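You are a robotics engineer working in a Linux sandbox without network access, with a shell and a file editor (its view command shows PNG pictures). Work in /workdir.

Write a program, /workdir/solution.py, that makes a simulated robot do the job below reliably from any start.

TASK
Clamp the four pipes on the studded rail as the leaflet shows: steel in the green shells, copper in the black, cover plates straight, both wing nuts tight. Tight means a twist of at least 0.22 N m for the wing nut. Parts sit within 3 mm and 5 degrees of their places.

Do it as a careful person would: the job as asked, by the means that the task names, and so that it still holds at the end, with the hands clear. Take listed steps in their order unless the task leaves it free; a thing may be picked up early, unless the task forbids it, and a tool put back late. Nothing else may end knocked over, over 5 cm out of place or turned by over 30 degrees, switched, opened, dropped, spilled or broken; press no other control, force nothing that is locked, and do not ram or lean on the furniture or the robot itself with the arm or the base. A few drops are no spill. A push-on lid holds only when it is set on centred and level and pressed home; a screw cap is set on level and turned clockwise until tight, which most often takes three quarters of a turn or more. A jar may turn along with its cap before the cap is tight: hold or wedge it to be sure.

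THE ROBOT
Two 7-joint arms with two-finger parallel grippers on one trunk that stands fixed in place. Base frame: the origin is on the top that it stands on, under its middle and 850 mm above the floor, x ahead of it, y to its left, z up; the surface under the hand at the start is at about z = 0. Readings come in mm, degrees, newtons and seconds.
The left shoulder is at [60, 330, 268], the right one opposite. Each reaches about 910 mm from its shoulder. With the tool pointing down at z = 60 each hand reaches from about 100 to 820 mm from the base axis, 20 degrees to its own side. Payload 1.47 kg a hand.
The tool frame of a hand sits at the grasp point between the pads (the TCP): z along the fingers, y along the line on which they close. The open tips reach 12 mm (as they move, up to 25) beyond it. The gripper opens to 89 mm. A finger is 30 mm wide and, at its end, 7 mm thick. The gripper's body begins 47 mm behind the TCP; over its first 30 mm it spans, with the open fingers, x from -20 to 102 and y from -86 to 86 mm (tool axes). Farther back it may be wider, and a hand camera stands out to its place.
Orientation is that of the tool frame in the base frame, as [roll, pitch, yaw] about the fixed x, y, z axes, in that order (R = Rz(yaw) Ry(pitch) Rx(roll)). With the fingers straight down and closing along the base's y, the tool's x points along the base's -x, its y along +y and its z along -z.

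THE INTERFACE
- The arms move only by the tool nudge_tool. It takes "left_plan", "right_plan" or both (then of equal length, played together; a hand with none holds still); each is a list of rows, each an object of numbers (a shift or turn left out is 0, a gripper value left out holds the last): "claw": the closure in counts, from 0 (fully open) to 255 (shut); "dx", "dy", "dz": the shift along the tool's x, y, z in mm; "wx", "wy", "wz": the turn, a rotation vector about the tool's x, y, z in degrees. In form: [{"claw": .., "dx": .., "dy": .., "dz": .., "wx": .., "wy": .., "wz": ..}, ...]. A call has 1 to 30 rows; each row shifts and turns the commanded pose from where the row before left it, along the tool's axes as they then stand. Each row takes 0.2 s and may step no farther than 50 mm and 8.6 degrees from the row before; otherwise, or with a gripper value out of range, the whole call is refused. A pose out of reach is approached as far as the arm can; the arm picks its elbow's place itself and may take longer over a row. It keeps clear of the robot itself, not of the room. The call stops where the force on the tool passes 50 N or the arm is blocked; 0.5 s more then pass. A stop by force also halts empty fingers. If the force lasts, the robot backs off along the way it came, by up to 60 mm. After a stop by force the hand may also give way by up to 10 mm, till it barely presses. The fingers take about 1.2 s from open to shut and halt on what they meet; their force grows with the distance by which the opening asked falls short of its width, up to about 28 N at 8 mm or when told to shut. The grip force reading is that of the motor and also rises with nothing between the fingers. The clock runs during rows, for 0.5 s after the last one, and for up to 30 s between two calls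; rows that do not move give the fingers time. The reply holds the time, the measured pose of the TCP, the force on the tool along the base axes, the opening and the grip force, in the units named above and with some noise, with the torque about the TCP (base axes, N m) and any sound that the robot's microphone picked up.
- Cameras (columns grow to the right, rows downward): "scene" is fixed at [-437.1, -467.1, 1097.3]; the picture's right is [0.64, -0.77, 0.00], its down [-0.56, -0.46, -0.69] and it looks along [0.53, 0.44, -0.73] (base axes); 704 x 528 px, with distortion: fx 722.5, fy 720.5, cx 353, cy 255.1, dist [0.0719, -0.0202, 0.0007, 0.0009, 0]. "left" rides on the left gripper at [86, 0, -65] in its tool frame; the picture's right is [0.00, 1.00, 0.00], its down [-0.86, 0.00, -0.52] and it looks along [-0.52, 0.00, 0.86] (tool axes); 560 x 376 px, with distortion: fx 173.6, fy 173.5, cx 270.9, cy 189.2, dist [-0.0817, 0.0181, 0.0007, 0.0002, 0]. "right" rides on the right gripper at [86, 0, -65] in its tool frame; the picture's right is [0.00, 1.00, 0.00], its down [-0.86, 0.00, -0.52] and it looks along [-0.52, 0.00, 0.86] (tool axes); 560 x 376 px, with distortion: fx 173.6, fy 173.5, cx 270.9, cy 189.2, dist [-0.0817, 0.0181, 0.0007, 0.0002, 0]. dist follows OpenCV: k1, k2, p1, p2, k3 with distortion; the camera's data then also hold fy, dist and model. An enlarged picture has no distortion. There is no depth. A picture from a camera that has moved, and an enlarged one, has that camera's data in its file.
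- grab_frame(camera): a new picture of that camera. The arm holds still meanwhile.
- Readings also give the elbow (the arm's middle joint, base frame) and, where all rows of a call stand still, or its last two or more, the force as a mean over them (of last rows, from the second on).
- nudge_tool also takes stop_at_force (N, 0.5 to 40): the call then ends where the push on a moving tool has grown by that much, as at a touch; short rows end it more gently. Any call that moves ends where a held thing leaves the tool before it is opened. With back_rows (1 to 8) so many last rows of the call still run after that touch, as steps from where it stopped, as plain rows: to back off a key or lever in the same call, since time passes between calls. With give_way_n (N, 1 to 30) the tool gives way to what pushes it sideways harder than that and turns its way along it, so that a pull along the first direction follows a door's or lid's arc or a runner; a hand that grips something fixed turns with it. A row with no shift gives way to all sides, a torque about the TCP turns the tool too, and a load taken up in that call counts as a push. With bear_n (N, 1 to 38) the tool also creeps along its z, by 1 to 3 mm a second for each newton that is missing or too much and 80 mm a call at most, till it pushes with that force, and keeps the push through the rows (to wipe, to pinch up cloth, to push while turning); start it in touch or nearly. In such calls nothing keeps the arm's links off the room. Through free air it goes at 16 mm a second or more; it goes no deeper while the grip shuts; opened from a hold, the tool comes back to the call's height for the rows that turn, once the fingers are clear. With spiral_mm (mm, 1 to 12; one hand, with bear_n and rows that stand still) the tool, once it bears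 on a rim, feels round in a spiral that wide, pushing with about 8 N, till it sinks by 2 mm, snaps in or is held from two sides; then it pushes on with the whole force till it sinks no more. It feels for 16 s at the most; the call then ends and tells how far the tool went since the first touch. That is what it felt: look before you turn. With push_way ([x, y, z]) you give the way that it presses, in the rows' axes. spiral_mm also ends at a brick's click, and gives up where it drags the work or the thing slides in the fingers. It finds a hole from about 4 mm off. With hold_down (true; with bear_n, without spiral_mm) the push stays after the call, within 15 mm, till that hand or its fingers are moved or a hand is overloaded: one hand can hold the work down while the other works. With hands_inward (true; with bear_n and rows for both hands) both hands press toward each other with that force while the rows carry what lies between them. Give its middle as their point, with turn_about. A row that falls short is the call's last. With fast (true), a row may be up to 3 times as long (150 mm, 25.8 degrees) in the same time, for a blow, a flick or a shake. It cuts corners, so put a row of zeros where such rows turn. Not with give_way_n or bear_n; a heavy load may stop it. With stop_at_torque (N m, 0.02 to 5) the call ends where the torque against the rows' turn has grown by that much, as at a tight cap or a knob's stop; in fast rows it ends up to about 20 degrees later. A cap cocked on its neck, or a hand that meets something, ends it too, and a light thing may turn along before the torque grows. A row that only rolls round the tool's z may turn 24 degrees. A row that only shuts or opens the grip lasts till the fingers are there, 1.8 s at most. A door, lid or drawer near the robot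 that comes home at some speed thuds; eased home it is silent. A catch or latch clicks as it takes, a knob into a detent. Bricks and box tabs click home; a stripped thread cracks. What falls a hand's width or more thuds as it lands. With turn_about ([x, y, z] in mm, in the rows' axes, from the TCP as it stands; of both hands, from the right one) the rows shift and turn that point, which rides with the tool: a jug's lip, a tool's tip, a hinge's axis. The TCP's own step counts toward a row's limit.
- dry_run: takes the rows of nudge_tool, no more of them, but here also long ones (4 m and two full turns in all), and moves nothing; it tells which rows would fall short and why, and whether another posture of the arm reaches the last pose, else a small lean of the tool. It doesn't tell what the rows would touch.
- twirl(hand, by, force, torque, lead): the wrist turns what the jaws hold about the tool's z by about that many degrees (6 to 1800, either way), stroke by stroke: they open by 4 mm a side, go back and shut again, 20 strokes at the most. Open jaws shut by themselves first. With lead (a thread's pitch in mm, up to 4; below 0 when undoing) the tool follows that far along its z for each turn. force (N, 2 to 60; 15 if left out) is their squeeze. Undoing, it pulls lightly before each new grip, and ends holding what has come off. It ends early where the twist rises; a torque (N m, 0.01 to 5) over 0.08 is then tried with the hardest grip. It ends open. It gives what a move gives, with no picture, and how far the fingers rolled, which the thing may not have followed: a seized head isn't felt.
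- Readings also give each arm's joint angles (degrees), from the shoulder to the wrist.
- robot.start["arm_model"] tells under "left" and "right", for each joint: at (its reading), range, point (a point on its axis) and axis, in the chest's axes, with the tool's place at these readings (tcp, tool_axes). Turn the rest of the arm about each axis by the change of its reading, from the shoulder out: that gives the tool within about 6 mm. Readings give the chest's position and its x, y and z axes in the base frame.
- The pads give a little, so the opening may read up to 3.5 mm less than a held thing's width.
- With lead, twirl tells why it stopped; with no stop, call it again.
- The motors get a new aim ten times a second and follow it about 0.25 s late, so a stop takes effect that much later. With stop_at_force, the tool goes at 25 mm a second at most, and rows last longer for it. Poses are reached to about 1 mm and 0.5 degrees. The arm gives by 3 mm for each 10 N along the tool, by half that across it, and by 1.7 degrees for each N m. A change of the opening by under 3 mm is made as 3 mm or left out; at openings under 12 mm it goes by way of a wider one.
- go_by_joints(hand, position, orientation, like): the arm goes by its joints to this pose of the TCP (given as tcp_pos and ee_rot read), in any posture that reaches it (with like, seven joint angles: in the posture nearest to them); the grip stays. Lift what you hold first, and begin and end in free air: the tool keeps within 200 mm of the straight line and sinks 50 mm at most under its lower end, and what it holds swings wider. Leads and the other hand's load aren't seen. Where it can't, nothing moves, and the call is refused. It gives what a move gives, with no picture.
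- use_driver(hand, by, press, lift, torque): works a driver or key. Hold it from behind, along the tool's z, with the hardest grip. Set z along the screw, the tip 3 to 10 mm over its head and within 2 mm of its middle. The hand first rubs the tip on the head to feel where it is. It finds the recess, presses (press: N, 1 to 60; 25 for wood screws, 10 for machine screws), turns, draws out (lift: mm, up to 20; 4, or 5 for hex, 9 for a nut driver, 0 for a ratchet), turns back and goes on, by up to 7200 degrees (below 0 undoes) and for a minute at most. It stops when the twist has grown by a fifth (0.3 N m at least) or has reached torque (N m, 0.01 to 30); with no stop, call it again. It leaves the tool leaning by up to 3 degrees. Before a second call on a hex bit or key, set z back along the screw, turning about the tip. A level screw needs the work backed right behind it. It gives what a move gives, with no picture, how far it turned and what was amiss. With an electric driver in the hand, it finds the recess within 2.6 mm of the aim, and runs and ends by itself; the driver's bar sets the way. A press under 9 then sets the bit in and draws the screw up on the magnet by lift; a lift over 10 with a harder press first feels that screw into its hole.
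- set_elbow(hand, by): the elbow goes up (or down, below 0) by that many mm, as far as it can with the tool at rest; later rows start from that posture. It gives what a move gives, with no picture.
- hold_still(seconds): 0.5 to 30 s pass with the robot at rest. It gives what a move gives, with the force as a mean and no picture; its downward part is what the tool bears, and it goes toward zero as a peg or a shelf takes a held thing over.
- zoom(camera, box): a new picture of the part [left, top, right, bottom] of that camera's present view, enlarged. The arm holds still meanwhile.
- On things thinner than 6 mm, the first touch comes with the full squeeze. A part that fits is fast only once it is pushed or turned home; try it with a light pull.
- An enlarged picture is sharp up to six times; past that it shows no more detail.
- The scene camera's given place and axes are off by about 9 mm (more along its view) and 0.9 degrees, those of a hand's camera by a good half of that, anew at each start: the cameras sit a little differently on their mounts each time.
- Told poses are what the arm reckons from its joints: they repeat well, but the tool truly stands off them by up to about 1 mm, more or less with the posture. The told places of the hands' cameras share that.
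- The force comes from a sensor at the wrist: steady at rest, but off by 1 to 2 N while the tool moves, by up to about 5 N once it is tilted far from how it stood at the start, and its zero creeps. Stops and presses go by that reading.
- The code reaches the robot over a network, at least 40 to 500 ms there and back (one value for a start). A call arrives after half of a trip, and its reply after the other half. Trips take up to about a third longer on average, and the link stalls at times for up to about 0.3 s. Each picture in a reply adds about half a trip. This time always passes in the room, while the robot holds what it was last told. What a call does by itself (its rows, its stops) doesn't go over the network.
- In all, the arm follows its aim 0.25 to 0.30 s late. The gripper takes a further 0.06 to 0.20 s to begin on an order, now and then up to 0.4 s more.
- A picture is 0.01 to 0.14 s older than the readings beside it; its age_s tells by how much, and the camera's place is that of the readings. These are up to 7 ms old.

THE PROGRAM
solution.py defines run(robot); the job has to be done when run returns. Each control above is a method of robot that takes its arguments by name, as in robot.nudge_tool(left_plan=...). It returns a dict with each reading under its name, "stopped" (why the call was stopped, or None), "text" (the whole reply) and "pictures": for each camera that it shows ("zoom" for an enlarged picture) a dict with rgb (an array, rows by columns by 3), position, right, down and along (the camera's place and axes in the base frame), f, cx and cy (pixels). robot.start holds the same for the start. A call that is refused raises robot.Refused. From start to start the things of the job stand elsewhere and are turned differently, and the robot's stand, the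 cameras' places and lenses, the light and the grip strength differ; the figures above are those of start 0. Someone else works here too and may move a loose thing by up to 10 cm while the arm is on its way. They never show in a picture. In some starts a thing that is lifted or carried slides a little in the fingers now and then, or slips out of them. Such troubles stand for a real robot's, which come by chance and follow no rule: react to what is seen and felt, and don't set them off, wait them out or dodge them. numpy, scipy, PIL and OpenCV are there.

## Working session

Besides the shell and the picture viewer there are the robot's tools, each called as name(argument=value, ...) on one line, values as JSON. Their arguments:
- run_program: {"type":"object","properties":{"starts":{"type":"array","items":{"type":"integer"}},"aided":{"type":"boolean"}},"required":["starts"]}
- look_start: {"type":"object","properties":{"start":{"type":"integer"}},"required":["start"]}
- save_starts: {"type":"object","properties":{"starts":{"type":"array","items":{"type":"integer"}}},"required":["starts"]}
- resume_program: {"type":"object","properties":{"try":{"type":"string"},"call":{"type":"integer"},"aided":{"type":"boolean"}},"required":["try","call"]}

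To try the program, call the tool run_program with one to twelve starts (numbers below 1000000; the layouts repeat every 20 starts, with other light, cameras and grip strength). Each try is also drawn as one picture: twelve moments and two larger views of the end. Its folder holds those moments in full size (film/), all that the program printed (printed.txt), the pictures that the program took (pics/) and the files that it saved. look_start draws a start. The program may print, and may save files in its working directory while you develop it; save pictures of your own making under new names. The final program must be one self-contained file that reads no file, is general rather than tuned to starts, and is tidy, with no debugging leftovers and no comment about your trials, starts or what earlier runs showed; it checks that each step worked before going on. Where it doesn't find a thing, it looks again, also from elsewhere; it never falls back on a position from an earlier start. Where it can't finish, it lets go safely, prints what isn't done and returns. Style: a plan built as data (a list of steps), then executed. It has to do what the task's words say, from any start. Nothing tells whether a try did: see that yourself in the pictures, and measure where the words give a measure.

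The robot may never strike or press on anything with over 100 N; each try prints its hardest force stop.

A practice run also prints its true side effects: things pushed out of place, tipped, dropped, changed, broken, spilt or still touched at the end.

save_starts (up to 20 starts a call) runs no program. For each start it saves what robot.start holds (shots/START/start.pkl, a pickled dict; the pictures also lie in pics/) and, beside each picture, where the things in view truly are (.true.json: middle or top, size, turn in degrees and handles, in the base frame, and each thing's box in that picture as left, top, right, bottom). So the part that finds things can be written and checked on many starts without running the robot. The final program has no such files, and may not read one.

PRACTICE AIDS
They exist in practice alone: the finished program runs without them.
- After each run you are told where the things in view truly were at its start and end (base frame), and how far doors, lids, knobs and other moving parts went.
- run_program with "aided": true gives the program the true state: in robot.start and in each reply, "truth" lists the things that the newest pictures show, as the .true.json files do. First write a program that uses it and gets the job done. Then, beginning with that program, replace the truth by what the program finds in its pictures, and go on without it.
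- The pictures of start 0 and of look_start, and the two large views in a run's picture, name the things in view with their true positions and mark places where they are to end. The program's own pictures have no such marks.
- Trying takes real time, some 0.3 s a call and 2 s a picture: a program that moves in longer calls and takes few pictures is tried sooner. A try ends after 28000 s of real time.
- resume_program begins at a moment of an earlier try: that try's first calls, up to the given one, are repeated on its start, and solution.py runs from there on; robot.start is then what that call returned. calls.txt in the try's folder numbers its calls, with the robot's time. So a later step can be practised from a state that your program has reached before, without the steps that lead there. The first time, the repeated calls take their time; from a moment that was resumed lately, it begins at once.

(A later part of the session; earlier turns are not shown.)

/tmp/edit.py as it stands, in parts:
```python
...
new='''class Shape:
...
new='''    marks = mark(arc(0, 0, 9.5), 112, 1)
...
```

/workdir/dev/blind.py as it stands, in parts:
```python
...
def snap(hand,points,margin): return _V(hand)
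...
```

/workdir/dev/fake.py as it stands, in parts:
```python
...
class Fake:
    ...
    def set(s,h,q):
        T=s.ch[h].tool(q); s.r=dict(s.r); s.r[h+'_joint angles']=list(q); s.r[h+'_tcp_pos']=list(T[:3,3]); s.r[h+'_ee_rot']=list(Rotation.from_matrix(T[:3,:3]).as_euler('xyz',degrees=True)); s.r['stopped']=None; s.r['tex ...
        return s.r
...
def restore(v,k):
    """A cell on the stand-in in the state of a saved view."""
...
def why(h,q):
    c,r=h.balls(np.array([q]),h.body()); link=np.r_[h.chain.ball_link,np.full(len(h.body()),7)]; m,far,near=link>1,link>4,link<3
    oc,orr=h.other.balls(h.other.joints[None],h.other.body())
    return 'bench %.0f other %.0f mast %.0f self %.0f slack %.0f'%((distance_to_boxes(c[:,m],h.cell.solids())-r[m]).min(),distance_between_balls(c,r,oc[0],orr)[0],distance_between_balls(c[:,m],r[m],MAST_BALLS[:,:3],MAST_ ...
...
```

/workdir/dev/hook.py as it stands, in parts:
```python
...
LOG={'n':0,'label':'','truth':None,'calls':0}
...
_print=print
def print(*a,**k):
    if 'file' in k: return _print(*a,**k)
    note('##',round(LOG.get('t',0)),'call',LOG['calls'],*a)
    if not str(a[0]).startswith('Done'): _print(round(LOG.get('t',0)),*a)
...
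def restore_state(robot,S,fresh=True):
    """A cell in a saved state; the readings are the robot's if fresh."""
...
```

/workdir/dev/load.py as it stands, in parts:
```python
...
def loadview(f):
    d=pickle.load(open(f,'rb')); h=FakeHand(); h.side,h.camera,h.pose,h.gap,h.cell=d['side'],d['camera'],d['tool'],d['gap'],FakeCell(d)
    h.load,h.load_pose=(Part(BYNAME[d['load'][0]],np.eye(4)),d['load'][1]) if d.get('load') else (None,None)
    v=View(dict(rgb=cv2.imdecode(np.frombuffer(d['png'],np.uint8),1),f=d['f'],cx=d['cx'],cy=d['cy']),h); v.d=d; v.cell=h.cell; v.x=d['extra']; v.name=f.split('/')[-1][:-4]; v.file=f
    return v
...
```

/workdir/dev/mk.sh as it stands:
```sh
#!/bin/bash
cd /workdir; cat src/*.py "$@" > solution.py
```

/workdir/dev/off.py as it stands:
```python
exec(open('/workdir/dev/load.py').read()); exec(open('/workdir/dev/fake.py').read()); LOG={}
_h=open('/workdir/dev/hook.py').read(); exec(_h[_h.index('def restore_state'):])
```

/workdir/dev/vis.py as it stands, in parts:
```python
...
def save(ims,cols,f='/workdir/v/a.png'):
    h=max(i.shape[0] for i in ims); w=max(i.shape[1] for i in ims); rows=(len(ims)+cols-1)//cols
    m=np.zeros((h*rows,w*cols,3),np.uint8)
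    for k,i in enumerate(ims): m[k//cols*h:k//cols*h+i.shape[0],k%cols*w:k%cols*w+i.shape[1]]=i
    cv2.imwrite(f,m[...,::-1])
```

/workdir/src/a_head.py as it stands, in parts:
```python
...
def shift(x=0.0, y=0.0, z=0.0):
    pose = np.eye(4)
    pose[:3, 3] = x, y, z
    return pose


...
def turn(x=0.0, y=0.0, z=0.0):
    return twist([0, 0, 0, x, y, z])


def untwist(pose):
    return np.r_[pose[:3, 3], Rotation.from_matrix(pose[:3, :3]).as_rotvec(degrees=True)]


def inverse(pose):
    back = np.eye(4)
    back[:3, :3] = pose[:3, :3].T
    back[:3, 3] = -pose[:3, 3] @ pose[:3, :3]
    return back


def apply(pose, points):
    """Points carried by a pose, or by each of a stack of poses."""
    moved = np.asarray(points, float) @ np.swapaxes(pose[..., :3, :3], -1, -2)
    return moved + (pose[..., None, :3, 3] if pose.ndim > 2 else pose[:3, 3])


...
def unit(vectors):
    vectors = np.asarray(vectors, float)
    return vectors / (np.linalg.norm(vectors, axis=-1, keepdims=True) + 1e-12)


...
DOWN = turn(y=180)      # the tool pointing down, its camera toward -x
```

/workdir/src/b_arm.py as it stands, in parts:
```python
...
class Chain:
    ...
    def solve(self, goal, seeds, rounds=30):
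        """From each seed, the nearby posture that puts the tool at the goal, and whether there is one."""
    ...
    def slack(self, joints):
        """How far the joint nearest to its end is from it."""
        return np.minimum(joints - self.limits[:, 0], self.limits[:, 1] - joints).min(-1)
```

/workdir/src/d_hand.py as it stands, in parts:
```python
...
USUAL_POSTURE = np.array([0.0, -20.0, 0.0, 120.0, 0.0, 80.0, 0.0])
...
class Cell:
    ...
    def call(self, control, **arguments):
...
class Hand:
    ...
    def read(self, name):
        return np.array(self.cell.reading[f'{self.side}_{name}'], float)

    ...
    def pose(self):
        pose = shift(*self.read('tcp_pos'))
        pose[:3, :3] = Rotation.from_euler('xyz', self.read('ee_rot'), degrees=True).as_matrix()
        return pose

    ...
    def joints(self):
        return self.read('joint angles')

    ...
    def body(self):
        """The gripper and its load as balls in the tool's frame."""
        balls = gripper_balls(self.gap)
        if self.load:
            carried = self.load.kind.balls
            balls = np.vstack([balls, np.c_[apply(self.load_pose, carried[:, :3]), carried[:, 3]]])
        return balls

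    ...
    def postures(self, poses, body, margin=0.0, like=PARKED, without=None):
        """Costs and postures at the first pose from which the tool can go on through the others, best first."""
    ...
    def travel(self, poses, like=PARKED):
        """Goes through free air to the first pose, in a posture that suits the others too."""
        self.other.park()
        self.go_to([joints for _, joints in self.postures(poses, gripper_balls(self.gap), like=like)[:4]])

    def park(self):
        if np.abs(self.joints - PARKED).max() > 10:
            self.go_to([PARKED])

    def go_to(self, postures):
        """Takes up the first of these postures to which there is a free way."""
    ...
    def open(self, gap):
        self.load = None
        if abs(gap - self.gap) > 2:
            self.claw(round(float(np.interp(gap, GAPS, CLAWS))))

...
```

```bash
cd /workdir && cat > dev/tmp.py <<'E'
exec(open('/workdir/dev/off.py').read())
for f in ['v052','v053','v063','v064','v065','v086']:
    v=loadview(glob.glob('runs/018_start45/'+f+'*')[0])
    robot,cell=restore(v,5); h=cell.hands[0]
    print(v.name,h.joints.round(),untwist(v.tool).round(),why(h,h.joints))
E
python3 dev/tmp.py
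```

```text
v052_remeasure-r-black [ 51.  -8.  -5. 147.  -1.  40. 116.] [ 313.  -62.  106.  148. -102.   -0.] bench 22 other 368 mast 193 self 134 slack 32
v053_remeasure-r-black [ 50.  -8.  -4. 148.  -1.  40. 117.] [ 313.  -63.  106.  148. -102.    1.] bench 23 other 367 mast 192 self 133 slack 31
v063_remeasure-r-black [ 65.  -6.   5. 147.   1.  39. -99.] [ 192.   20.  101.  -20. -179.   -0.] bench 18 other 207 mast 78 self 135 slack 32
v064_remeasure-r-black [ 63.  -6.   6. 147.   1.  39. -98.] [ 190.   20.  100.  -21. -179.   -0.] bench 18 other 207 mast 77 self 135 slack 32
v065_remeasure-r-black [ 62.  -6.   6. 146.   1.  40. -99.] [199.  18. 103.  21. 179.  -0.] bench 10 other 211 mast 85 self 136 slack 33
v086_remeasure-r-cover [ 21.   0.   3. 139.   0.  41. 114.] [ 439. -164.  105. -127.  127.   -0.] bench 15 other 422 mast 175 self 152 slack 40
```

```bash
cd /workdir && cat > dev/tmp.py <<'E'
exec(open('/workdir/dev/off.py').read())
for run in ['018_start45','018_start48','018_start52','018_start54']:
    print(run)
    log=open(f'runs/{run}/log.txt').read().split('\n')
    seen=set()
    for f in sorted(glob.glob(f'runs/{run}/v*remeasure*')):
        d=pickle.load(open(f,'rb')); n=f.split('/')[-1][:-4]
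        i=[k for k,l in enumerate(log) if n in l][0]
        q=d['joints'][d['side']=='left'].round()
        key=tuple((q/6).round())
        if key in seen: continue
        seen.add(key)
        print(n,q,d['tool'][:3,3].round(),log[i+1][:12],log[i+1][-30:] if 'gap' not in log[i+1] else '')
robot=Fake(0); print(robot.start['arm_model']['right']['range'])
E
python3 dev/tmp.py; for s in 48 52 54; do echo == $s; grep -n "##\|take" runs/018_start$s/log.txt | cut -c1-170 | head -24; done
```

```text
018_start45
v031_remeasure-r-green [ 96. -53. -55. 164. -47.  63. -98.] [ 240. -149.  113.]   gap 29.9 f 
v035_remeasure-r-green [ 77.  16.   8. 118. -24.  48. -56.] [152. 171. 108.]   gap 29.9 f 
v039_remeasure-l-steel [  44.  -40.  -49.  161.  -37.   54. -156.] [340. 339. 117.]   gap 24.8 f 
v041_remeasure-l-steel [  2. -27. -18. 162. -11.  45.  -4.] [341. 403. 117.]   gap 24.8 f 
v044_remeasure-l-green [  67.   42.    9.   78.   -7.   62. -102.] [ 240. -289.  110.]   gap 29.9 f 
v048_remeasure-l-green [62. 28. 12. 99. -7. 53. 76.] [ 241. -218.  110.]   gap 29.9 f 
v052_remeasure-r-black [ 51.  -8.  -5. 147.  -1.  40. 116.] [313. -62. 106.]     move 165  on the tool changed by as muc
v053_remeasure-r-black [ 50.  -8.  -4. 148.  -1.  40. 117.] [313. -63. 106.]     move 170  on the tool changed by as muc
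v054_remeasure-r-black [ 50.  -8.  -3. 148.  -1.  40. 116.] [313. -63. 107.]     move 175  on the tool changed by as muc
v057_remeasure-r-black [ 38.  -9.  -7. 153.  47.  41.  62.] [321. -83. 101.]     move 191  on the tool changed by as muc
v058_remeasure-r-black [ 44.  -8.   2. 148.   1.  40. 114.] [314. -64. 107.]     move 197  on the tool changed by as muc
v063_remeasure-r-black [ 65.  -6.   5. 147.   1.  39. -99.] [192.  20. 101.] ## 375 call  d not get there: it fell short
v064_remeasure-r-black [ 63.  -6.   6. 147.   1.  39. -98.] [190.  20. 100.]     move 228  on the tool changed by as muc
v065_remeasure-r-black [ 62.  -6.   6. 146.   1.  40. -99.] [199.  18. 103.]     move 233  on the tool changed by as muc
v067_remeasure-r-black [ 61. -24.   7. 168.  14.  22. -22.] [190. -26. 107.]   gap 29.9 f 
v071_remeasure-l-copper [  6. -25. -32. 158. -18.  44.  -9.] [340. 455. 113.]   gap 17.7 f 
v073_remeasure-l-copper [-11. -17. -22. 154. -10.  42. -22.] [341. 508. 114.]   gap 17.7 f 
v075_remeasure-r-black [ 26. -26. -20. 164. -13.  42. -72.] [ 340. -288.  101.]   gap 68.1 f 
v079_remeasure-r-black [ 25. -21.  -4. 161.  -2.  40. -67.] [ 340. -219.  102.]   gap 68.1 f 
v083_remeasure-r-cover [ 18.  -4.  -3. 142.   0.  42.  15.] [ 440. -229.  111.]   gap 29.9 f 
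v086_remeasure-r-cover [ 21.   0.   3. 139.   0.  41. 114.] [ 439. -164.  105.] ## 610 call  d not get there: it fell short
v087_remeasure-r-cover [ 20.   0.   3. 138.  -0.  41. 113.] [ 441. -166.  107.] ## 618 call  d not get there: it fell short
v088_remeasure-r-cover [ 11.   1.  13. 138.  -0.  41. 114.] [ 441. -164.  106.] ## 627 call  d not get there: it fell short
v089_remeasure-r-cover [ 18.   1.   5. 138.  -0.  41. 114.] [ 440. -165.  106.] ## 636 call  d not get there: it fell short
v095_remeasure-r-cover [ 43. -32. -40. 169. -31.  41.  77.] [ 314. -284.   77.]  take 386 co l [  28.7 -385.1   14.5] tip 0
v096_remeasure-r-cover [ 46. -39. -41. 167. -33.  50. -10.] [ 315. -283.  103.]   gap 29.9 f 
v099_remeasure-r-cover [ 43. -33. -39. 168. -31.  43.  77.] [ 315. -284.   83.]  take 401 co l [  28.7 -385.1   14.5] tip 0
v100_remeasure-r-cover [ 42. -38. -37. 167. -29.  48.  77.] [ 315. -283.  103.]   gap 29.9 f 
018_start48
v042_remeasure-l-green [ 58.  15.  27. 122. -10.  45.   3.] [ 110. -156.  102.]   gap 30.0 f 
v045_remeasure-l-green [  66.  -66.  -45.  150.  -30.   98. -133.] [258. 311. 216.]   gap 30.0 f 
v049_remeasure-r-green [ 68. -12.   1. 150.   0.  41.  68.] [189.  -1. 113.]   gap 30.0 f 
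v053_remeasure-l-steel [ -6. -32. -32. 162. -23.  48. -18.] [289. 494. 117.]   gap 25.0 f 
v054_remeasure-l-steel [-78. -33.  47. 162.  33.  46. -60.] [290. 495.  97.]  take 135 st goal [ 24.    0.  134.3] tip 0
v055_remeasure-l-steel [-71. -34.  39. 162.  27.  50. -56.] [291. 494. 117.]   gap 25.0 f 
v056_remeasure-l-steel [-66. -30.  34. 163.  24.  44. -52.] [291. 494. 103.]  take 155 st goal [ 24.    0.  134.3] tip 0
v057_remeasure-l-steel [-64. -31.  31. 162.  21.  48. -51.] [290. 494. 117.]   gap 25.0 f 
v058_remeasure-l-steel [-84. -37.  54. 162.  40.  49. -65.] [291. 494.  97.]  take 175 st goal [ 24.    0.  134.3] tip 0
v059_remeasure-l-steel [-79. -38.  47. 161.  34.  52. -62.] [292. 494. 116.]   gap 25.0 f 
v061_remeasure-l-steel [-73. -34.  40. 161.  28.  50. -57.] [292. 495. 117.]   gap 25.0 f 
v062_remeasure-l-steel [-38. -24.   3. 164.   2.  40. -37.] [292. 496.  96.]  take 216 st goal [ 24.    0.  134.3] tip 0
v063_remeasure-l-steel [-37. -27.   2. 162.   1.  45. -37.] [292. 496. 116.]   gap 25.0 f 
v064_remeasure-l-steel [-51. -25.  18. 164.  12.  40. -43.] [291. 494.  96.]  take 236 st goal [ 24.    0.  134.3] tip 0
v065_remeasure-l-steel [-50. -28.  16. 162.  10.  45. -43.] [291. 495. 117.]   gap 25.0 f 
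v066_remeasure-l-steel [-75. -32.  44. 163.  31.  45. -57.] [291. 494.  97.]  take 256 st goal [ 24.    0.  134.3] tip 0
v067_remeasure-l-steel [-69. -32.  36. 162.  25.  49. -54.] [292. 495. 116.]   gap 25.0 f 
v068_remeasure-l-steel [-40. -24.   5. 164.   3.  41. -38.] [291. 496. 100.]  take 276 st goal [ 24.    0.  134.3] tip 0
v069_remeasure-l-steel [-40. -27.   5. 162.   3.  45. -38.] [293. 495. 117.]   gap 25.0 f 
018_start52
v030_remeasure-l-green [ 68.  28.  14. 102.  -9.  52.  -7.] [ 157. -231.  102.]   gap 29.9 f 
v034_remeasure-l-green [ 66.  29.  16. 103. -10.  49.  -6.] [ 158. -229.   84.]  take 67 gre goal [  0.2  62.5 125. ] tip 0
v035_remeasure-l-green [  57.   34.   20.   96.    4.   57. -112.] [ 181. -230.   91.]   gap 82.1 f 
v039_remeasure-l-green [  53.   37.   23.   95.    6.   57. -114.] [ 174. -230.   75.]  take 93 gre goal [  0.2  62.5 125. ] tip 0
v040_remeasure-l-green [  55.   34.   22.   96.    3.   57. -110.] [ 180. -230.   91.]   gap 82.1 f 
v044_remeasure-l-green [  60.   34.   16.   98.    6.   54. -113.] [ 171. -229.   74.]  take 117 gr goal [  0.2  62.5 125. ] tip 0
v045_remeasure-l-green [ 68.  27.  14. 103.  -8.  51.  -8.] [ 158. -229.  102.]   gap 29.9 f 
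v049_remeasure-r-green [  2. -43.  49. 163.  39.  56.  18.] [ 240. -132.  113.]   gap 29.9 f 
v053_remeasure-r-green [  0. -41.  54. 164.  43.  51.  17.] [ 239. -130.   93.]  take 155 gr goal [  0.2  62.5 125. ] tip 0
v054_remeasure-r-green [  4. -42.  48. 163.  38.  54.  20.] [ 240. -130.  113.]   gap 29.9 f 
v063_remeasure-r-green [ 10. -37.  40. 164.  30.  51.  24.] [ 246. -133.  113.]   gap 29.9 f 
018_start54
v034_remeasure-r-green [ 62.  -4.   6. 143.   0.  42.  10.] [202.  36. 112.]   gap 30.0 f 
[[-175.0, 175.0], [-116.0, 118.0], [-175.0, 175.0], [-3.0, 181.0], [-175.0, 175.0], [-95.0, 178.0], [-175.0, 175.0]]
== 48
33: take 55 green shell [-123.6 -407.1    9. ] left FINAL w 30.0 o 38 at [0.  0.  3.5] lean 0 -> 0 goal [ -0.1  62.5 125. ] tip 0
41:## 107 call 73 green shell, grooves up, on the left stud: the left arm did not get there: it fell short
42: take 73 green shell [ -1.2  62.5 125.1] left FINAL w 30.0 o 46 at [1.2 0.  4.6] lean 15 -> 15 goal [ -0.1  62.5 125. ] tip 0
52:## 150 call 93 Done: green shell, grooves up, on the left stud
53: take 93 green shell [ -46.5 -249.9   21. ] right FINAL w 30.0 o 46 at [0.  0.  2.1] lean 0 -> 0 goal [  0.1 -62.5 125. ] tip 0
65:## 197 call 114 Done: green shell, grooves up, on the right stud
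66: take 114 steel pipe [ 54.6 244.2  32.5] left FINAL w 25.0 o 41 at [ 0.   0.  -5.8] lean 0 -> 0 goal [ 24.    0.  134.3] tip 0
72:## 220 call 127 far steel pipe: the steel pipe did not come to its seat
77: take 135 steel pipe [ 55.8 245.9  32.5] left FINAL w 25.0 o 41 at [ 0.   0.  -5.8] lean 0 -> 0 goal [ 24.    0.  134.3] tip 0
83:## 254 call 147 far steel pipe: the steel pipe did not come to its seat
88: take 155 steel pipe [ 56.2 245.2  32.5] left FINAL w 25.0 o 41 at [ 0.   0.  -5.8] lean 0 -> 0 goal [ 24.    0.  134.3] tip 0
94:## 283 call 167 far steel pipe: the steel pipe did not come to its seat
99: take 175 steel pipe [ 56.6 245.6  32.5] left FINAL w 25.0 o 41 at [ 0.   0.  -5.8] lean 0 -> 0 goal [ 24.    0.  134.3] tip 0
105:## 314 call 187 far steel pipe: the steel pipe did not come to its seat
110: take 196 steel pipe [ 57.  246.6  32.5] left FINAL w 25.0 o 41 at [ 0.   0.  -5.8] lean 0 -> 0 goal [ 24.    0.  134.3] tip 0
116:## 348 call 208 far steel pipe: the steel pipe did not come to its seat
121: take 216 steel pipe [ 57.  246.9  32.5] left FINAL w 25.0 o 41 at [ 0.   0.  -5.8] lean 0 -> 0 goal [ 24.    0.  134.3] tip 0
127:## 380 call 228 far steel pipe: the steel pipe did not come to its seat
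132: take 236 steel pipe [ 56.8 245.9  32.5] left FINAL w 25.0 o 41 at [ 0.   0.  -5.8] lean 0 -> 0 goal [ 24.    0.  134.3] tip 0
138:## 411 call 248 far steel pipe: the steel pipe did not come to its seat
143: take 256 steel pipe [ 57.2 245.9  32.5] left FINAL w 25.0 o 41 at [ 0.   0.  -5.8] lean 0 -> 0 goal [ 24.    0.  134.3] tip 0
149:## 442 call 268 far steel pipe: the steel pipe did not come to its seat
154: take 276 steel pipe [ 57.6 245.9  32.5] left FINAL w 25.0 o 41 at [ 0.   0.  -5.8] lean 0 -> 0 goal [ 24.    0.  134.3] tip 0
160:## 471 call 287 far steel pipe: the steel pipe did not come to its seat
== 52
22: take 42 green shell [-127.7 -281.7    9. ] left FINAL w 30.0 o 46 at [0.  0.  3.5] lean 0 -> 0 goal [  0.2  62.5 125. ] tip 0
30:## 77 call 58 green shell, grooves up, on the left stud: the green shell did not come to its seat
35: take 67 green shell [-126.7 -279.     8.9] left FINAL w 82.0 o 89 at [ 0.  -1.5  5.5] lean 15 -> 15 goal [  0.2  62.5 125. ] tip 0
43:## 125 call 83 green shell, grooves up, on the left stud: the green shell did not come to its seat
48: take 93 green shell [-127.2 -278.7    8.9] left FINAL w 82.0 o 89 at [ 0.  -1.5  5.5] lean 15 -> 15 goal [  0.2  62.5 125. ] tip 0
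56:## 167 call 107 green shell, grooves up, on the left stud: the green shell did not come to its seat
61: take 117 green shell [-126.9 -279.1    9. ] left FINAL w 30.0 o 46 at [0.  0.  3.5] lean 0 -> 0 goal [  0.2  62.5 125. ] tip 0
66:## 194 call 126 green shell, grooves up, on the left stud: the green shell slipped out of the fingers
68: take 131 green shell [ -44.6 -181.8   21. ] right FINAL w 30.0 o 46 at [0.  0.  2.1] lean 0 -> 0 goal [  0.2  62.5 125. ] tip 0
76:## 229 call 146 green shell, grooves up, on the left stud: the green shell did not come to its seat
81: take 155 green shell [ -44.7 -179.4   21. ] right FINAL w 30.0 o 46 at [0.  0.  2.1] lean 0 -> 0 goal [  0.2  62.5 125. ] tip 0
89:## 267 call 170 green shell, grooves up, on the left stud: the green shell did not come to its seat
94: take 179 green shell [ -44.2 -179.    21. ] right FINAL w 30.0 o 46 at [0.  0.  2.1] lean 0 -> 0 goal [  0.2  62.5 125. ] tip 0
99:## 292 call 188 green shell, grooves up, on the left stud: the green shell slipped out of the fingers
101: take 191 green shell [ -38.5 -182.7   21. ] right FINAL w 30.0 o 46 at [0.  0.  2.1] lean 0 -> 0 goal [  0.2  62.5 125. ] tip 0
109:## 323 call 206 green shell, grooves up, on the left stud: the green shell did not come to its seat
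114: take 215 green shell [ -38.3 -183.1   21. ] right FINAL w 30.0 o 46 at [0.  0.  2.1] lean 0 -> 0 goal [  0.2  62.5 125. ] tip 0
122:## 363 call 230 green shell, grooves up, on the left stud: the green shell did not come to its seat
127: take 239 green shell [ -37.9 -182.7   21. ] right FINAL w 30.0 o 46 at [0.  0.  2.1] lean 0 -> 0 goal [  0.2  62.5 125. ] tip 0
135:## 422 call 255 green shell, grooves up, on the left stud: the right arm did not get there: it fell short
136:## 422 call 255 Stopped: every attempt failed. Not done: green shell, grooves up, on the left stud; green shell, grooves up, on the right stud; far steel pipe; near s
137:## 426 call 257 wall 683
== 54
25: take 47 green shell [ -33.9 -213.7   21. ] right FINAL w 30.0 o 46 at [0.  0.  2.1] lean 0 -> 0 goal [ -0.3  62.5 125. ] tip 0
34:## 96 call 66 green shell, grooves up, on the left stud: the right arm did not get there: it fell short
35: take 66 green shell [  0.3  62.6 125.2] right FINAL w 30.0 o 46 at [-1.2  0.   4.5] lean 15 -> 15 goal [ -0.3  62.5 125. ] tip 0
44:## 101 call 76 green shell, grooves up, on the left stud: the right arm finds no free way
45: take 76 green shell [  0.3  62.6 125.2] right FINAL w 30.0 o 46 at [-1.2  0.   4.5] lean 15 -> 15 goal [ -0.3  62.5 125. ] tip 0
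54:## 101 call 84 green shell, grooves up, on the left stud: the right arm finds no free way
55: take 84 green shell [  0.3  62.6 125.2] right FINAL w 30.0 o 46 at [-1.2  0.   4.5] lean 15 -> 15 goal [ -0.3  62.5 125. ] tip 0
64:## 101 call 92 green shell, grooves up, on the left stud: the right arm finds no free way
65: take 92 green shell [  0.3  62.6 125.2] right FINAL w 30.0 o 46 at [-1.2  0.   4.5] lean 15 -> 15 goal [ -0.3  62.5 125. ] tip 0
74:## 101 call 100 green shell, grooves up, on the left stud: the right arm finds no free way
75: take 100 green shell [  0.3  62.6 125.2] right FINAL w 30.0 o 46 at [-1.2  0.   4.5] lean 15 -> 15 goal [ -0.3  62.5 125. ] tip 0
84:## 101 call 108 green shell, grooves up, on the left stud: the right arm finds no free way
85: take 108 green shell [  0.3  62.6 125.2] right FINAL w 30.0 o 46 at [-1.2  0.   4.5] lean 15 -> 15 goal [ -0.3  62.5 125. ] tip 0
94:## 101 call 116 green shell, grooves up, on the left stud: the right arm finds no free way
95: take 116 green shell [  0.3  62.6 125.2] right FINAL w 30.0 o 46 at [-1.2  0.   4.5] lean 15 -> 15 goal [ -0.3  62.5 125. ] tip 0
104:## 101 call 124 green shell, grooves up, on the left stud: the right arm finds no free way
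105: take 124 green shell [  0.3  62.6 125.2] right FINAL w 30.0 o 46 at [-1.2  0.   4.5] lean 15 -> 15 goal [ -0.3  62.5 125. ] tip 0
114:## 101 call 132 green shell, grooves up, on the left stud: the right arm finds no free way
115: take 132 green shell [  0.3  62.6 125.2] right FINAL w 30.0 o 46 at [-1.2  0.   4.5] lean 15 -> 15 goal [ -0.3  62.5 125. ] tip 0
124:## 101 call 140 green shell, grooves up, on the left stud: the right arm finds no free way
125:## 101 call 140 Stopped: every attempt failed. Not done: green shell, grooves up, on the left stud; green shell, grooves up, on the right stud; far steel pipe; near s
126:## 127 call 142 wall 213
```

```bash
cd /workdir && python3 - <<'E'
from PIL import Image
a=[Image.open(f'runs/018_start45/film/{n}') for n in ('07_321s.png','10_694s.png')]
print(a[0].size)
w,h=a[0].size; m=Image.new('RGB',(2*w,h)); m.paste(a[0],(0,0)); m.paste(a[1],(w,0)); m.save('v/a.png')
E
sed -n '33,52p;66,76p' runs/018_start48/log.txt | cut -c1-200; sed -n '22,44p' runs/018_start52/log.txt | cut -c1-200;  sed -n '25,44p' runs/018_start54/log.txt | cut -c1-200
```

```text
(640, 400)
 take 55 green shell [-123.6 -407.1    9. ] left FINAL w 30.0 o 38 at [0.  0.  3.5] lean 0 -> 0 goal [ -0.1  62.5 125. ] tip 0
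  identify ['v042_remeasure-l-green'] [-124. -407.    9.] -> [-121.9 -406.1    9. ] yaw 91.6 up [-0.  0.  1.] q 0.78 err [-0.3 -0.2 -0. ] (yaw -179.0 tilt 0)
  gap 30.0 force [-0.2  0.   0.2] [-0.1  0.  -0.   0.  -0.1  0. ]
  in hand 43 [-0.1  0.3 -0.2] [-0.8 -0.   0.8] gap 30.0 err [ 0.1 -0.2  0. ] (yaw -179.0 tilt 0)
  in hand 44 [-0.2 -0.1 -0.1] [-1.1 -0.   0.9] gap 30.0 err [-1.2  0.5  0.1] (yaw 90.0 tilt 0)
    move 70 {'bear_n': 4} [ 0.2  0.5 -9.1] F [0.4 2.  0. ] T [ 0.07 -0.05  0.01] 1.9s 
    move 71 {'bear_n': 5, 'spiral_mm': 4} [ -1.1  -0.1 -75.2] F [-0.3  0.1  0.7] T [-0.04  0.02  0.01] 13.8s stopped in row 2 (left hand): it sank and bears again, or is held from
  release at [ -1.1  62.5 125.1] [-0.3  0.1  0.7]
## 107 call 73 green shell, grooves up, on the left stud: the left arm did not get there: it fell short
 take 73 green shell [ -1.2  62.5 125.1] left FINAL w 30.0 o 46 at [1.2 0.  4.6] lean 15 -> 15 goal [ -0.1  62.5 125. ] tip 0
  on rail v045_remeasure-l-green [ 0.3 -0.  -0.   0.   0.   0.1] q 0.59 err [-0.3  0.3  0.1] (yaw 90.0 tilt 0)
  gap 30.0 force [-0.3  0.3  0.2] [ 0.2  0.  -0.2  0.   0.   0. ]
  in hand 46 [ 0.1  0.3 -0.3] [-0.6 -0.   0.3] gap 30.0 err [-0.3  0.5  0.1] (yaw 90.0 tilt 0)
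  in hand 47 [ 0.1  0.4 -0.3] [-0.8 -0.1  0.7] gap 30.0 err [-0.8 -0.1  0.2] (yaw 90.0 tilt 0)
    move 88 {'bear_n': 4} [-0.3 -0.2 -8.1] F [-1.6  0.  -0.2] T [-0.03 -0.01  0.01] 1.9s 
    move 89 {'bear_n': 5, 'spiral_mm': 4} [ -2.8   0.9 -75.6] F [0.2 0.2 0.3] T [-0.04 -0.03  0.01] 16.8s stopped in row 2 (left hand): it sank and bears again, or is held from
  release at [ -3.   63.8 125.2] [0.2 0.2 0.3]
  rail ['v048_measuremounted-l-green'] [233.4 250.3   0. ] 0.6 q 0.26
  on rail v048_measuremounted-l-green [-1.1 -0.1 -0.   0.   0.   0.1] q 0.58 err [-0.4 -0.3  0. ] (yaw 91.0 tilt 0)
## 150 call 93 Done: green shell, grooves up, on the left stud
 take 114 steel pipe [ 54.6 244.2  32.5] left FINAL w 25.0 o 41 at [ 0.   0.  -5.8] lean 0 -> 0 goal [ 24.    0.  134.3] tip 0
  identify ['v053_remeasure-l-steel'] [ 55. 244.  33.] -> [ 56.  246.2  32.5] yaw 0.2 up [0. 0. 1.] q 0.66 err [0.6 0.1 0.5] (yaw 0.0 tilt 0)
  gap 25.0 force [0.2 0.3 0.4] [-0.1  0.  -0.2  0.   0.1  0. ]
  in hand 53 [0. 0. 0.] [0. 0. 0.] gap 25.0 err [0.6 0.3 0.5] (yaw 0.0 tilt 0)
  in hand 53 [0. 0. 0.] [0. 0. 0.] gap 25.0 err [-0.4 -0.8 -0.5] (yaw -90.0 tilt 0)
    move 127 {'stop_at_force': 3} [-0.7  0.  -6.7] F [-0.1  0.4 -1.7] T [-0.06 -0.04  0.  ] 1.9s stopped in row 6 (left hand): the force on the tool changed by as much
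## 220 call 127 far steel pipe: the steel pipe did not come to its seat
  in hand 53 [0. 0. 0.] [0. 0. 0.] gap 25.0 err [ 0.7  0.6 -0.5] (yaw 0.0 tilt 0)
    move 132 {'stop_at_force': 3} [  0.1   0.  -11.9] F [ 0.   0.3 -1.6] T [-0.05 -0.02  0.  ] 2.4s stopped in row 8 (left hand): the force on the tool changed by as much
  release at [ 56.2 245.9  32.6] [ 0.   0.3 -1.6]
  identify ['v054_remeasure-l-steel'] [ 56. 246.  33.] -> [ 55.8 245.9  32.5] yaw 0.5 up [0. 0. 1.] q 0.71 err [ 0.4 -0.2  0.5] (yaw 0.0 tilt 0)
 take 42 green shell [-127.7 -281.7    9. ] left FINAL w 30.0 o 46 at [0.  0.  3.5] lean 0 -> 0 goal [  0.2  62.5 125. ] tip 0
  identify ['v030_remeasure-l-green'] [-128. -282.    9.] -> [-127.4 -279.7    8.9] yaw 87.0 up [-0. -0.  1.] q 0.74 err [ 0.5  0.1 -0.1] (yaw 177.0 tilt 0)
  gap 29.9 force [0.  0.  0.3] [-0.1  0.   0.3  0.   0.1  0. ]
  in hand 31 [0.  0.1 0. ] [-0.6 -0.   0.4] gap 29.9 err [-0.4  0.1 -0.1] (yaw 177.0 tilt 0)
  in hand 32 [ 0. -0.  0.] [-0.8 -0.   0.5] gap 29.9 err [ 0.5 -0.4 -1.2] (yaw -90.0 tilt 0)
    move 56 {'bear_n': 4} [ -0.2   0.3 -10.4] F [ 0.   0.2 -0.2] T [-0.03  0.01 -0.01] 1.8s 
    move 57 {'bear_n': 4} [ -0.3  -0.5 -44. ] F [0.4 0.2 0. ] T [-0.04  0.06  0.  ] 6.2s 
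    move 58 {'bear_n': 4} [  0.4   0.2 -20.1] F [ 0.3 -0.1  0.1] T [0.01 0.03 0.  ] 3.2s 
## 77 call 58 green shell, grooves up, on the left stud: the green shell did not come to its seat
  in hand 33 [-0.   0.1  0. ] [-0.8 -0.   0.5] gap 29.9 err [ 1.  -0.2 -0.6] (yaw 177.0 tilt 0)
    move 64 {'stop_at_force': 3} [  0.4  -0.3 -10.1] F [0.1 0.2 0.9] T [0.01 0.   0.  ] 2.3s stopped in row 8 (left hand): the force on the tool changed by as much
  release at [-125.7 -279.7   10.8] [0.1 0.2 0.9]
  identify ['v034_remeasure-l-green'] [-127. -280.    9.] -> [-126.7 -279.     8.9] yaw 87.1 up [-0. -0.  1.] q 0.75 err [ 0.2 -0.2 -0.1] (yaw 177.0 tilt 0)
 take 67 green shell [-126.7 -279.     8.9] left FINAL w 82.0 o 89 at [ 0.  -1.5  5.5] lean 15 -> 15 goal [  0.2  62.5 125. ] tip 0
  identify ['v035_remeasure-l-green'] [-127. -279.    9.] -> [-127.  -278.7    8.9] yaw 87.2 up [0. 0. 1.] q 0.80 err [-0.1  0.1 -0.1] (yaw 177.0 tilt 0)
  gap 82.1 force [0.5 0.  1.1] [-0.1  0.  -0.3  0.  -0.1  0. ]
  in hand 36 [-0.   0.9 -0.1] [-0.5  0.   0.4] gap 82.1 err [-0.1  0.1 -0.1] (yaw 177.0 tilt 0)
  in hand 37 [-0.  -3.9 -0.1] [-1.  -0.   2.2] gap 82.1 err [-0.   0.8  1.7] (yaw 90.0 tilt 5)
    move 81 {'bear_n': 4} [ 0.2 -0.3 -8.5] F [ 0.4 -0.2  0.2] T [0.01 0.04 0.02] 1.8s 
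    move 82 {'bear_n': 4} [  0.3   0.6 -42.5] F [ 0.2 -0.1  0.1] T [0.   0.01 0.01] 6.2s 
    move 83 {'bear_n': 4} [ -0.1   0.  -21.4] F [0.2 0.  0.1] T [-0.01  0.    0.01] 3.4s 
## 125 call 83 green shell, grooves up, on the left stud: the green shell did not come to its seat
  in hand 38 [0.  1.1 0.1] [-0.6  0.1  0.5] gap 82.1 err [-0.4  0.8 -0. ] (yaw 177.0 tilt 0)
 take 47 green shell [ -33.9 -213.7   21. ] right FINAL w 30.0 o 46 at [0.  0.  2.1] lean 0 -> 0 goal [ -0.3  62.5 125. ] tip 0
  identify ['v034_remeasure-r-green'] [ -34. -214.   21.] -> [ -32.7 -213.5   21. ] yaw 58.4 up [-0. -0.  1.] q 0.78 err [ 0.9 -0.1 -0. ] (yaw -31.0 tilt 0)
  gap 30.0 force [-0.2 -0.1  0.3] [ 0.4  0.  -0.8  0.  -0.2  0. ]
  in hand 35 [-0.   0.   0.2] [-0.5  0.1  0. ] gap 30.0 err [ 0.8 -0.  -0. ] (yaw -31.0 tilt 0)
  in hand 36 [0.  0.  0.1] [-0.6  0.1  0.1] gap 30.0 err [ 0.3 -0.7 -0.1] (yaw -90.0 tilt 0)
    move 62 {'bear_n': 4} [  0.4  -0.2 -10.7] F [ 0.4 -0.3  0. ] T [0.04 0.06 0.  ] 1.9s 
    move 63 {'bear_n': 4} [  0.3  -0.3 -59.8] F [0.2 0.  0.1] T [0.01 0.04 0.  ] 6.2s 
    move 64 {'bear_n': 4} [  0.1   0.2 -13.7] F [-0.4 -2.1  4.2] T [-0.04  0.   -0.04] 2.3s 
  release at [  0.6  62.6 125.2] [-0.4 -2.1  4.2]
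## 96 call 66 green shell, grooves up, on the left stud: the right arm did not get there: it fell short
 take 66 green shell [  0.3  62.6 125.2] right FINAL w 30.0 o 46 at [-1.2  0.   4.5] lean 15 -> 15 goal [ -0.3  62.5 125. ] tip 0
REFUSED go_by_joints was refused: it found no way there; nothing moved {'hand': 'right', 'position': [211.42631575173476, 311.91631571531747, 216.29237150824997], 'like': [82.55199505935411, 37.782237
REFUSED go_by_joints was refused: it found no way there; nothing moved {'hand': 'right', 'position': [211.42631575173527, 311.9163157153172, 216.29237150824974], 'like': [70.74232031805712, 39.0077042
REFUSED go_by_joints was refused: it found no way there; nothing moved {'hand': 'right', 'position': [211.4263157517351, 311.91631571531747, 216.29237150824997], 'like': [90.27132948194071, 38.3445996
REFUSED go_by_joints was refused: it found no way there; nothing moved {'hand': 'right', 'position': [211.42631575173516, 311.9163157153173, 216.29237150824974], 'like': [62.54642644145966, 41.6692394
REFUSED go_by_joints was refused: it found no way there; nothing moved {'hand': 'right', 'position': [211.42631575173476, 311.91631571531747, 216.29237150824997], 'like': [82.55199505935411, 37.782237
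REFUSED go_by_joints was refused: it found no way there; nothing moved {'hand': 'right', 'position': [211.42631575173527, 311.9163157153172, 216.29237150824974], 'like': [70.74232031805712, 39.0077042
REFUSED go_by_joints was refused: it found no way there; nothing moved {'hand': 'right', 'position': [211.4263157517351, 311.91631571531747, 216.29237150824997], 'like': [90.27132948194071, 38.3445996
REFUSED go_by_joints was refused: it found no way there; nothing moved {'hand': 'right', 'position': [211.42631575173516, 311.9163157153173, 216.29237150824974], 'like': [62.54642644145966, 41.6692394
## 101 call 76 green shell, grooves up, on the left stud: the right arm finds no free way
```

View /workdir/v/a.png

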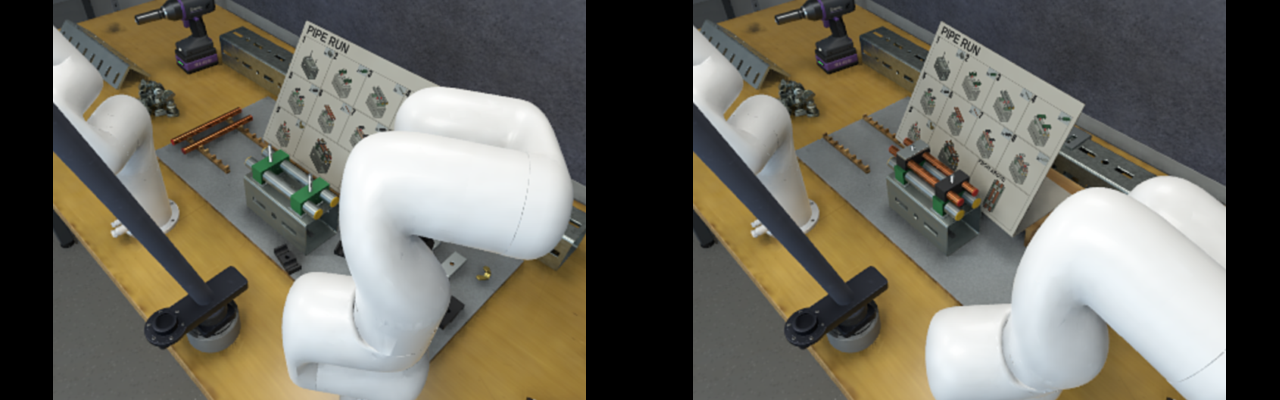

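```bash
cd /workdir && cat > dev/embed.py <<'E'
import sys,base64,zlib
print("import base64,zlib\nSTATE=pickle.loads(zlib.decompress(base64.b64decode(%r)))"%base64.b64encode(zlib.compress(open(sys.argv[1],'rb').read())).decode())
E
ls runs/018_start45/s*; python3 dev/embed.py runs/018_start45/s158_choose.pkl > dev/state.py; cat > dev/q1.py <<'E'
def run(robot):
    cell=restore_state(robot,STATE); h=cell.hands[0]; h.aim=h.pose
    _print(h.joints,h.pose[:3,3])
    rows=[{'dz':8.0}]*8
    _print(robot.dry_run(right_plan=rows)['text'])
    for i in range(8):
        r=cell.call('nudge_tool',right_plan=[{'dz':8.0}])
        _print(h.joints,h.pose[:3,3],h.read('force'),h.read('wrist_torque'),r['stopped'],r['text'][:200] if i==7 else '')
E
dev/mk.sh dev/hook.py dev/state.py dev/q1.py
```

```text
runs/018_start45/s043_choose.pkl
runs/018_start45/s063_choose.pkl
runs/018_start45/s083_choose.pkl
runs/018_start45/s098_choose.pkl
runs/018_start45/s123_choose.pkl
runs/018_start45/s140_choose.pkl
runs/018_start45/s158_choose.pkl
runs/018_start45/s166_choose.pkl
runs/018_start45/s171_choose.pkl
runs/018_start45/s176_choose.pkl
runs/018_start45/s181_choose.pkl
runs/018_start45/s186_choose.pkl
runs/018_start45/s192_choose.pkl
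runs/018_start45/s198_choose.pkl
runs/018_start45/s218_choose.pkl
runs/018_start45/s223_choose.pkl
runs/018_start45/s229_choose.pkl
runs/018_start45/s234_choose.pkl
runs/018_start45/s239_choose.pkl
runs/018_start45/s260_choose.pkl
runs/018_start45/s275_choose.pkl
runs/018_start45/s290_choose.pkl
runs/018_start45/s308_choose.pkl
runs/018_start45/s327_choose.pkl
runs/018_start45/s345_choose.pkl
runs/018_start45/s351_choose.pkl
runs/018_start45/s355_choose.pkl
runs/018_start45/s359_choose.pkl
runs/018_start45/s363_choose.pkl
runs/018_start45/s367_choose.pkl
runs/018_start45/s371_choose.pkl
runs/018_start45/s386_choose.pkl
runs/018_start45/s401_choose.pkl
runs/018_start45/solution.py
```

resume_program(try="018_start45", call=162, aided=true)

```text
start 45: the program ran to its end; ended at 287 s after 9 calls; force stops 0; side effects: pc steel0 is still touched; picture: runs/019_start45/film.png
truly, at the start (base frame, mm): green clamp shell middle [175.0, 171.0, 20.0], turned -112.0 degrees; green clamp shell middle [240.0, -150.0, 21.0], turned -90.0 degrees; green clamp shell middle [240.0, -220.0, 21.0], turned -90.0 degrees; green clamp shell middle [240.0, -290.0, 21.0], turned -90.0 degrees; steel pipe middle [340.0, 345.0, 32.0], turned 0.0 degrees; steel pipe middle [340.0, 401.0, 32.0], turned 0.0 degrees; black clamp shell middle [200.0, 17.0, 19.0], turned -13.0 degrees; black clamp shell middle [312.0, -63.0, 19.0], turned -159.0 degrees; black clamp shell middle [341.0, -220.0, 19.0], turned -90.0 degrees; black clamp shell middle [341.0, -290.0, 19.0], turned -90.0 degrees; copper pipe middle [340.0, 454.0, 29.0], turned 0.0 degrees; copper pipe middle [340.0, 504.0, 29.0], turned 0.0 degrees; cover plate middle [440.0, -165.0, 24.0], turned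 -90.0 degrees; cover plate middle [440.0, -230.0, 24.0], turned -90.0 degrees; wing nut middle [471.0, -289.0, 20.0], turned -175.0 degrees; wing nut middle [530.0, -139.0, 20.0], turned -33.0 degrees
truly, at the end (base frame, mm): green clamp shell middle [286.0, 38.0, 125.0], turned 91.0 degrees; green clamp shell middle [285.0, 162.0, 125.0], turned 90.0 degrees; green clamp shell middle [286.0, 38.0, 145.0], turned -91.0 degrees; green clamp shell middle [285.0, 162.0, 162.0], turned 90.0 degrees; steel pipe middle [310.0, 100.0, 146.0], turned 90.0 degrees; steel pipe middle [261.0, 99.0, 134.0], turned -90.0 degrees; black clamp shell middle [200.0, 17.0, 19.0], turned -13.0 degrees; black clamp shell middle [312.0, -63.0, 19.0], turned -159.0 degrees; black clamp shell middle [341.0, -220.0, 19.0], turned -90.0 degrees; black clamp shell middle [341.0, -290.0, 19.0], turned -90.0 degrees; copper pipe middle [340.0, 454.0, 29.0], turned 0.0 degrees; copper pipe middle [340.0, 504.0, 29.0], turned 0.0 degrees; cover plate middle [440.0, -165.0, 24.0], turned -90.0 degrees; cover plate middle [440.0, -230.0, 24.0], turned -90.0 degrees; wing nut middle [471.0, -289.0, 20.0], turned -175.0 degrees; wing nut middle [530.0, -139.0, 20.0], turned -33.0 degrees
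[ 51.2  -7.6  -4.7 147.4  -0.7  40.3 116. ] [313.4 -62.  106.6]
every row is in reach
[ 51.1  -6.5  -4.6 147.8  -0.6  38.8 115.8] [313.7 -62.1  99. ] [-0.5 -0.4 -0.2] [ 0.05 -0.07  0.  ] None 
[ 51.   -5.2  -4.6 148.2  -0.4  37.2 115.7] [313.6 -62.1  90.7] [-0.6 -0.4 -0.2] [ 0.05 -0.1   0.01] None 
[ 51.   -4.2  -4.5 148.6  -0.3  35.7 115.6] [313.4 -62.2  83.4] [-0.5 -0.3  0. ] [ 0.03 -0.08  0.  ] None 
[ 50.9  -2.8  -4.5 148.9  -0.1  34.  115.5] [313.4 -62.2  74.8] [-0.7 -0.3 -0.4] [ 0.03 -0.12  0.  ] None 
[ 50.9  -1.5  -4.4 149.2   0.1  32.5 115.3] [313.5 -62.1  67.5] [-0.7 -0.6 -0.5] [ 0.1  -0.13  0.  ] None 
[ 50.8  -1.   -4.4 149.8   1.1  30.4 114.2] [314.6 -60.6  63.4] [-1.6 -2.5  7.9] [ 0.67 -0.09  0.13] None 
[ 50.6  -0.5  -4.3 150.7   2.7  27.8 112.6] [315.4 -59.8  58.4] [-3.2 -4.7 14.6] [ 1.23 -0.19  0.14] None 
[ 50.2  -0.4  -4.  151.6   4.2  25.4 111. ] [316.8 -57.8  56.9] [-5.9 -5.8 25.6] [ 1.81 -0.33  0.23] None time_s: 287.2
left_tcp_pos: [403.0, 475.3, 434.4]
left_ee_rot: [179.1, -0.2, -4.4]
left_force: [0.5, -0.2, 0.1]
left_wrist_torque: [0.04, 0.06, -0.01]
left_finger_gap: 37.5
left_finger_force: 0.2
left
```

```bash
cd /workdir && python3 - <<'E'
from PIL import Image
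im=Image.open('runs/019_start45/film.png'); print(im.size)
w,h=im.size; im.crop((0,int(h*0.55),w,h)).save('v/a.png')
E
```

```text
(1280, 1000)
```

View /workdir/v/a.png

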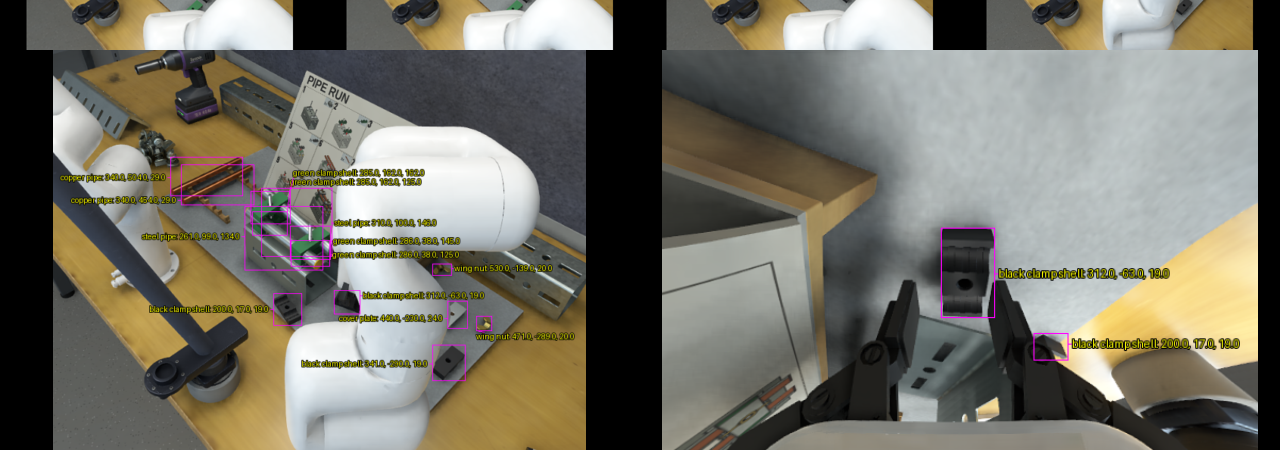

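```bash
cd /workdir && python3 dev/embed.py runs/018_start45/s043_choose.pkl > dev/state.py; cat > dev/q1.py <<'E'
def run(robot):
    cell=restore_state(robot,STATE); r,l=cell.hands
    for h in cell.hands: h.aim=h.pose
    l.park(); r.open(46)
    T=shift(330,-100,230)@turn(z=0)@DOWN
    r.travel([T])
    # left camera looks along -y at the right hand
    C=np.eye(4); C[:3,:3]=np.array([[-1,0,0],[0,0,-1],[0,-1,0]]).T; C[:3,3]=(330,200,330)
    for roll in (0,90,180,270):
        tool=C@turn(z=roll)@inverse(l.camera)
        ps=[]
        Q,ok=l.chain.solve(tool,USUAL_POSTURE+50*np.random.default_rng(1).normal(0,1,(200,7))); Q=Q[ok&(l.chain.slack(Q)>8)]
        if len(Q):
            room=l.room(Q,l.body(),r.joints)
            if room.max()>15:
                l.go_to([Q[room.argmax()]]); break
    for yaw in (0,90,180,-90):
        r.go_to([j for _,j in r.postures([T@turn(z=yaw)],r.body())[:3]])
        v=snap(l,apply(r.pose,[(0,0,30),(0,0,-260)]),70)
        pickle.dump((r.pose,r.gap,r.joints),open('pose%d.pkl'%LOG['n'],'wb'))
E
dev/mk.sh dev/hook.py dev/state.py dev/q1.py
```

```text
(no output)
```

resume_program(try="018_start45", call=43, aided=true)

```text
start 45: the program crashed; ended at 62 s after 5 calls; force stops 0; side effects: none; picture: runs/020_start45/film.png
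truly, at the start (base frame, mm): green clamp shell middle [175.0, 171.0, 20.0], turned -112.0 degrees; green clamp shell middle [240.0, -150.0, 21.0], turned -90.0 degrees; green clamp shell middle [240.0, -220.0, 21.0], turned -90.0 degrees; green clamp shell middle [240.0, -290.0, 21.0], turned -90.0 degrees; steel pipe middle [340.0, 345.0, 32.0], turned 0.0 degrees; steel pipe middle [340.0, 401.0, 32.0], turned 0.0 degrees; black clamp shell middle [200.0, 17.0, 19.0], turned -13.0 degrees; black clamp shell middle [312.0, -63.0, 19.0], turned -159.0 degrees; black clamp shell middle [341.0, -220.0, 19.0], turned -90.0 degrees; black clamp shell middle [341.0, -290.0, 19.0], turned -90.0 degrees; copper pipe middle [340.0, 454.0, 29.0], turned 0.0 degrees; copper pipe middle [340.0, 504.0, 29.0], turned 0.0 degrees; cover plate middle [440.0, -165.0, 24.0], turned -90.0 degrees; cover plate middle [440.0, -230.0, 24.0], turned -90.0 degrees; wing nut middle [471.0, -289.0, 20.0], turned -175.0 degrees; wing nut middle [530.0, -139.0, 20.0], turned -33.0 degrees
truly, at the end (base frame, mm): green clamp shell middle [175.0, 171.0, 20.0], turned -112.0 degrees; green clamp shell middle [240.0, -150.0, 21.0], turned -90.0 degrees; green clamp shell middle [240.0, -220.0, 21.0], turned -90.0 degrees; green clamp shell middle [240.0, -290.0, 21.0], turned -90.0 degrees; steel pipe middle [340.0, 345.0, 32.0], turned 0.0 degrees; steel pipe middle [340.0, 401.0, 32.0], turned 0.0 degrees; black clamp shell middle [200.0, 17.0, 19.0], turned -13.0 degrees; black clamp shell middle [312.0, -63.0, 19.0], turned -159.0 degrees; black clamp shell middle [341.0, -220.0, 19.0], turned -90.0 degrees; black clamp shell middle [341.0, -290.0, 19.0], turned -90.0 degrees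; copper pipe middle [340.0, 454.0, 29.0], turned 0.0 degrees; copper pipe middle [340.0, 504.0, 29.0], turned 0.0 degrees; cover plate middle [440.0, -165.0, 24.0], turned -90.0 degrees; cover plate middle [440.0, -230.0, 24.0], turned -90.0 degrees; wing nut middle [471.0, -289.0, 20.0], turned -175.0 degrees; wing nut middle [530.0, -139.0, 20.0], turned -33.0 degrees
Traceback (most recent call last):
  File "solution.py", line 1790, in run
    l.go_to([Q[room.argmax()]]); break
    ~~~~~~~^^^^^^^^^^^^^^^^^^^^
  File "solution.py", line 664, in go_to
    raise Trouble(f'the {self.side} arm finds no free way')
<run_path>.Trouble: the left arm finds no free way
```

```bash
cd /workdir && cat > dev/q1.py <<'E'
def run(robot):
    cam=robot.grab_frame(camera='scene')['pictures']['scene']
    cell=restore_state(robot,STATE); r,l=cell.hands
    for h in cell.hands: h.aim=h.pose
    l.park(); r.open(46)
    P=np.array([230,60,290.]); a=unit(P-cam['position']); z=unit(np.array(cam['down'])-a*(a@cam['down']))
    T=shift(*P); T[:3,:3]=np.transpose([np.cross(a,z),a,z])
    for yaw in (0,90,180,-90,45):
        try: r.travel([T@turn(z=yaw)])
        except Trouble as e: print(e); continue
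        q=apply(r.pose,(0,0,-100))-cam['position']; u=cam['cx']+cam['f']*(q@cam['right'])/(q@cam['along']); v=cam['cy']+cam['f']*(q@cam['down'])/(q@cam['along'])
        p=cell.call('zoom',camera='scene',box=[int(u-130),int(v-98),int(u+130),int(v+98)])['pictures']['zoom']
        pickle.dump((p,r.pose,r.gap,r.joints),open('pose%d.pkl'%yaw,'wb'))
E
dev/mk.sh dev/hook.py dev/state.py dev/q1.py
```

```text
(no output)
```

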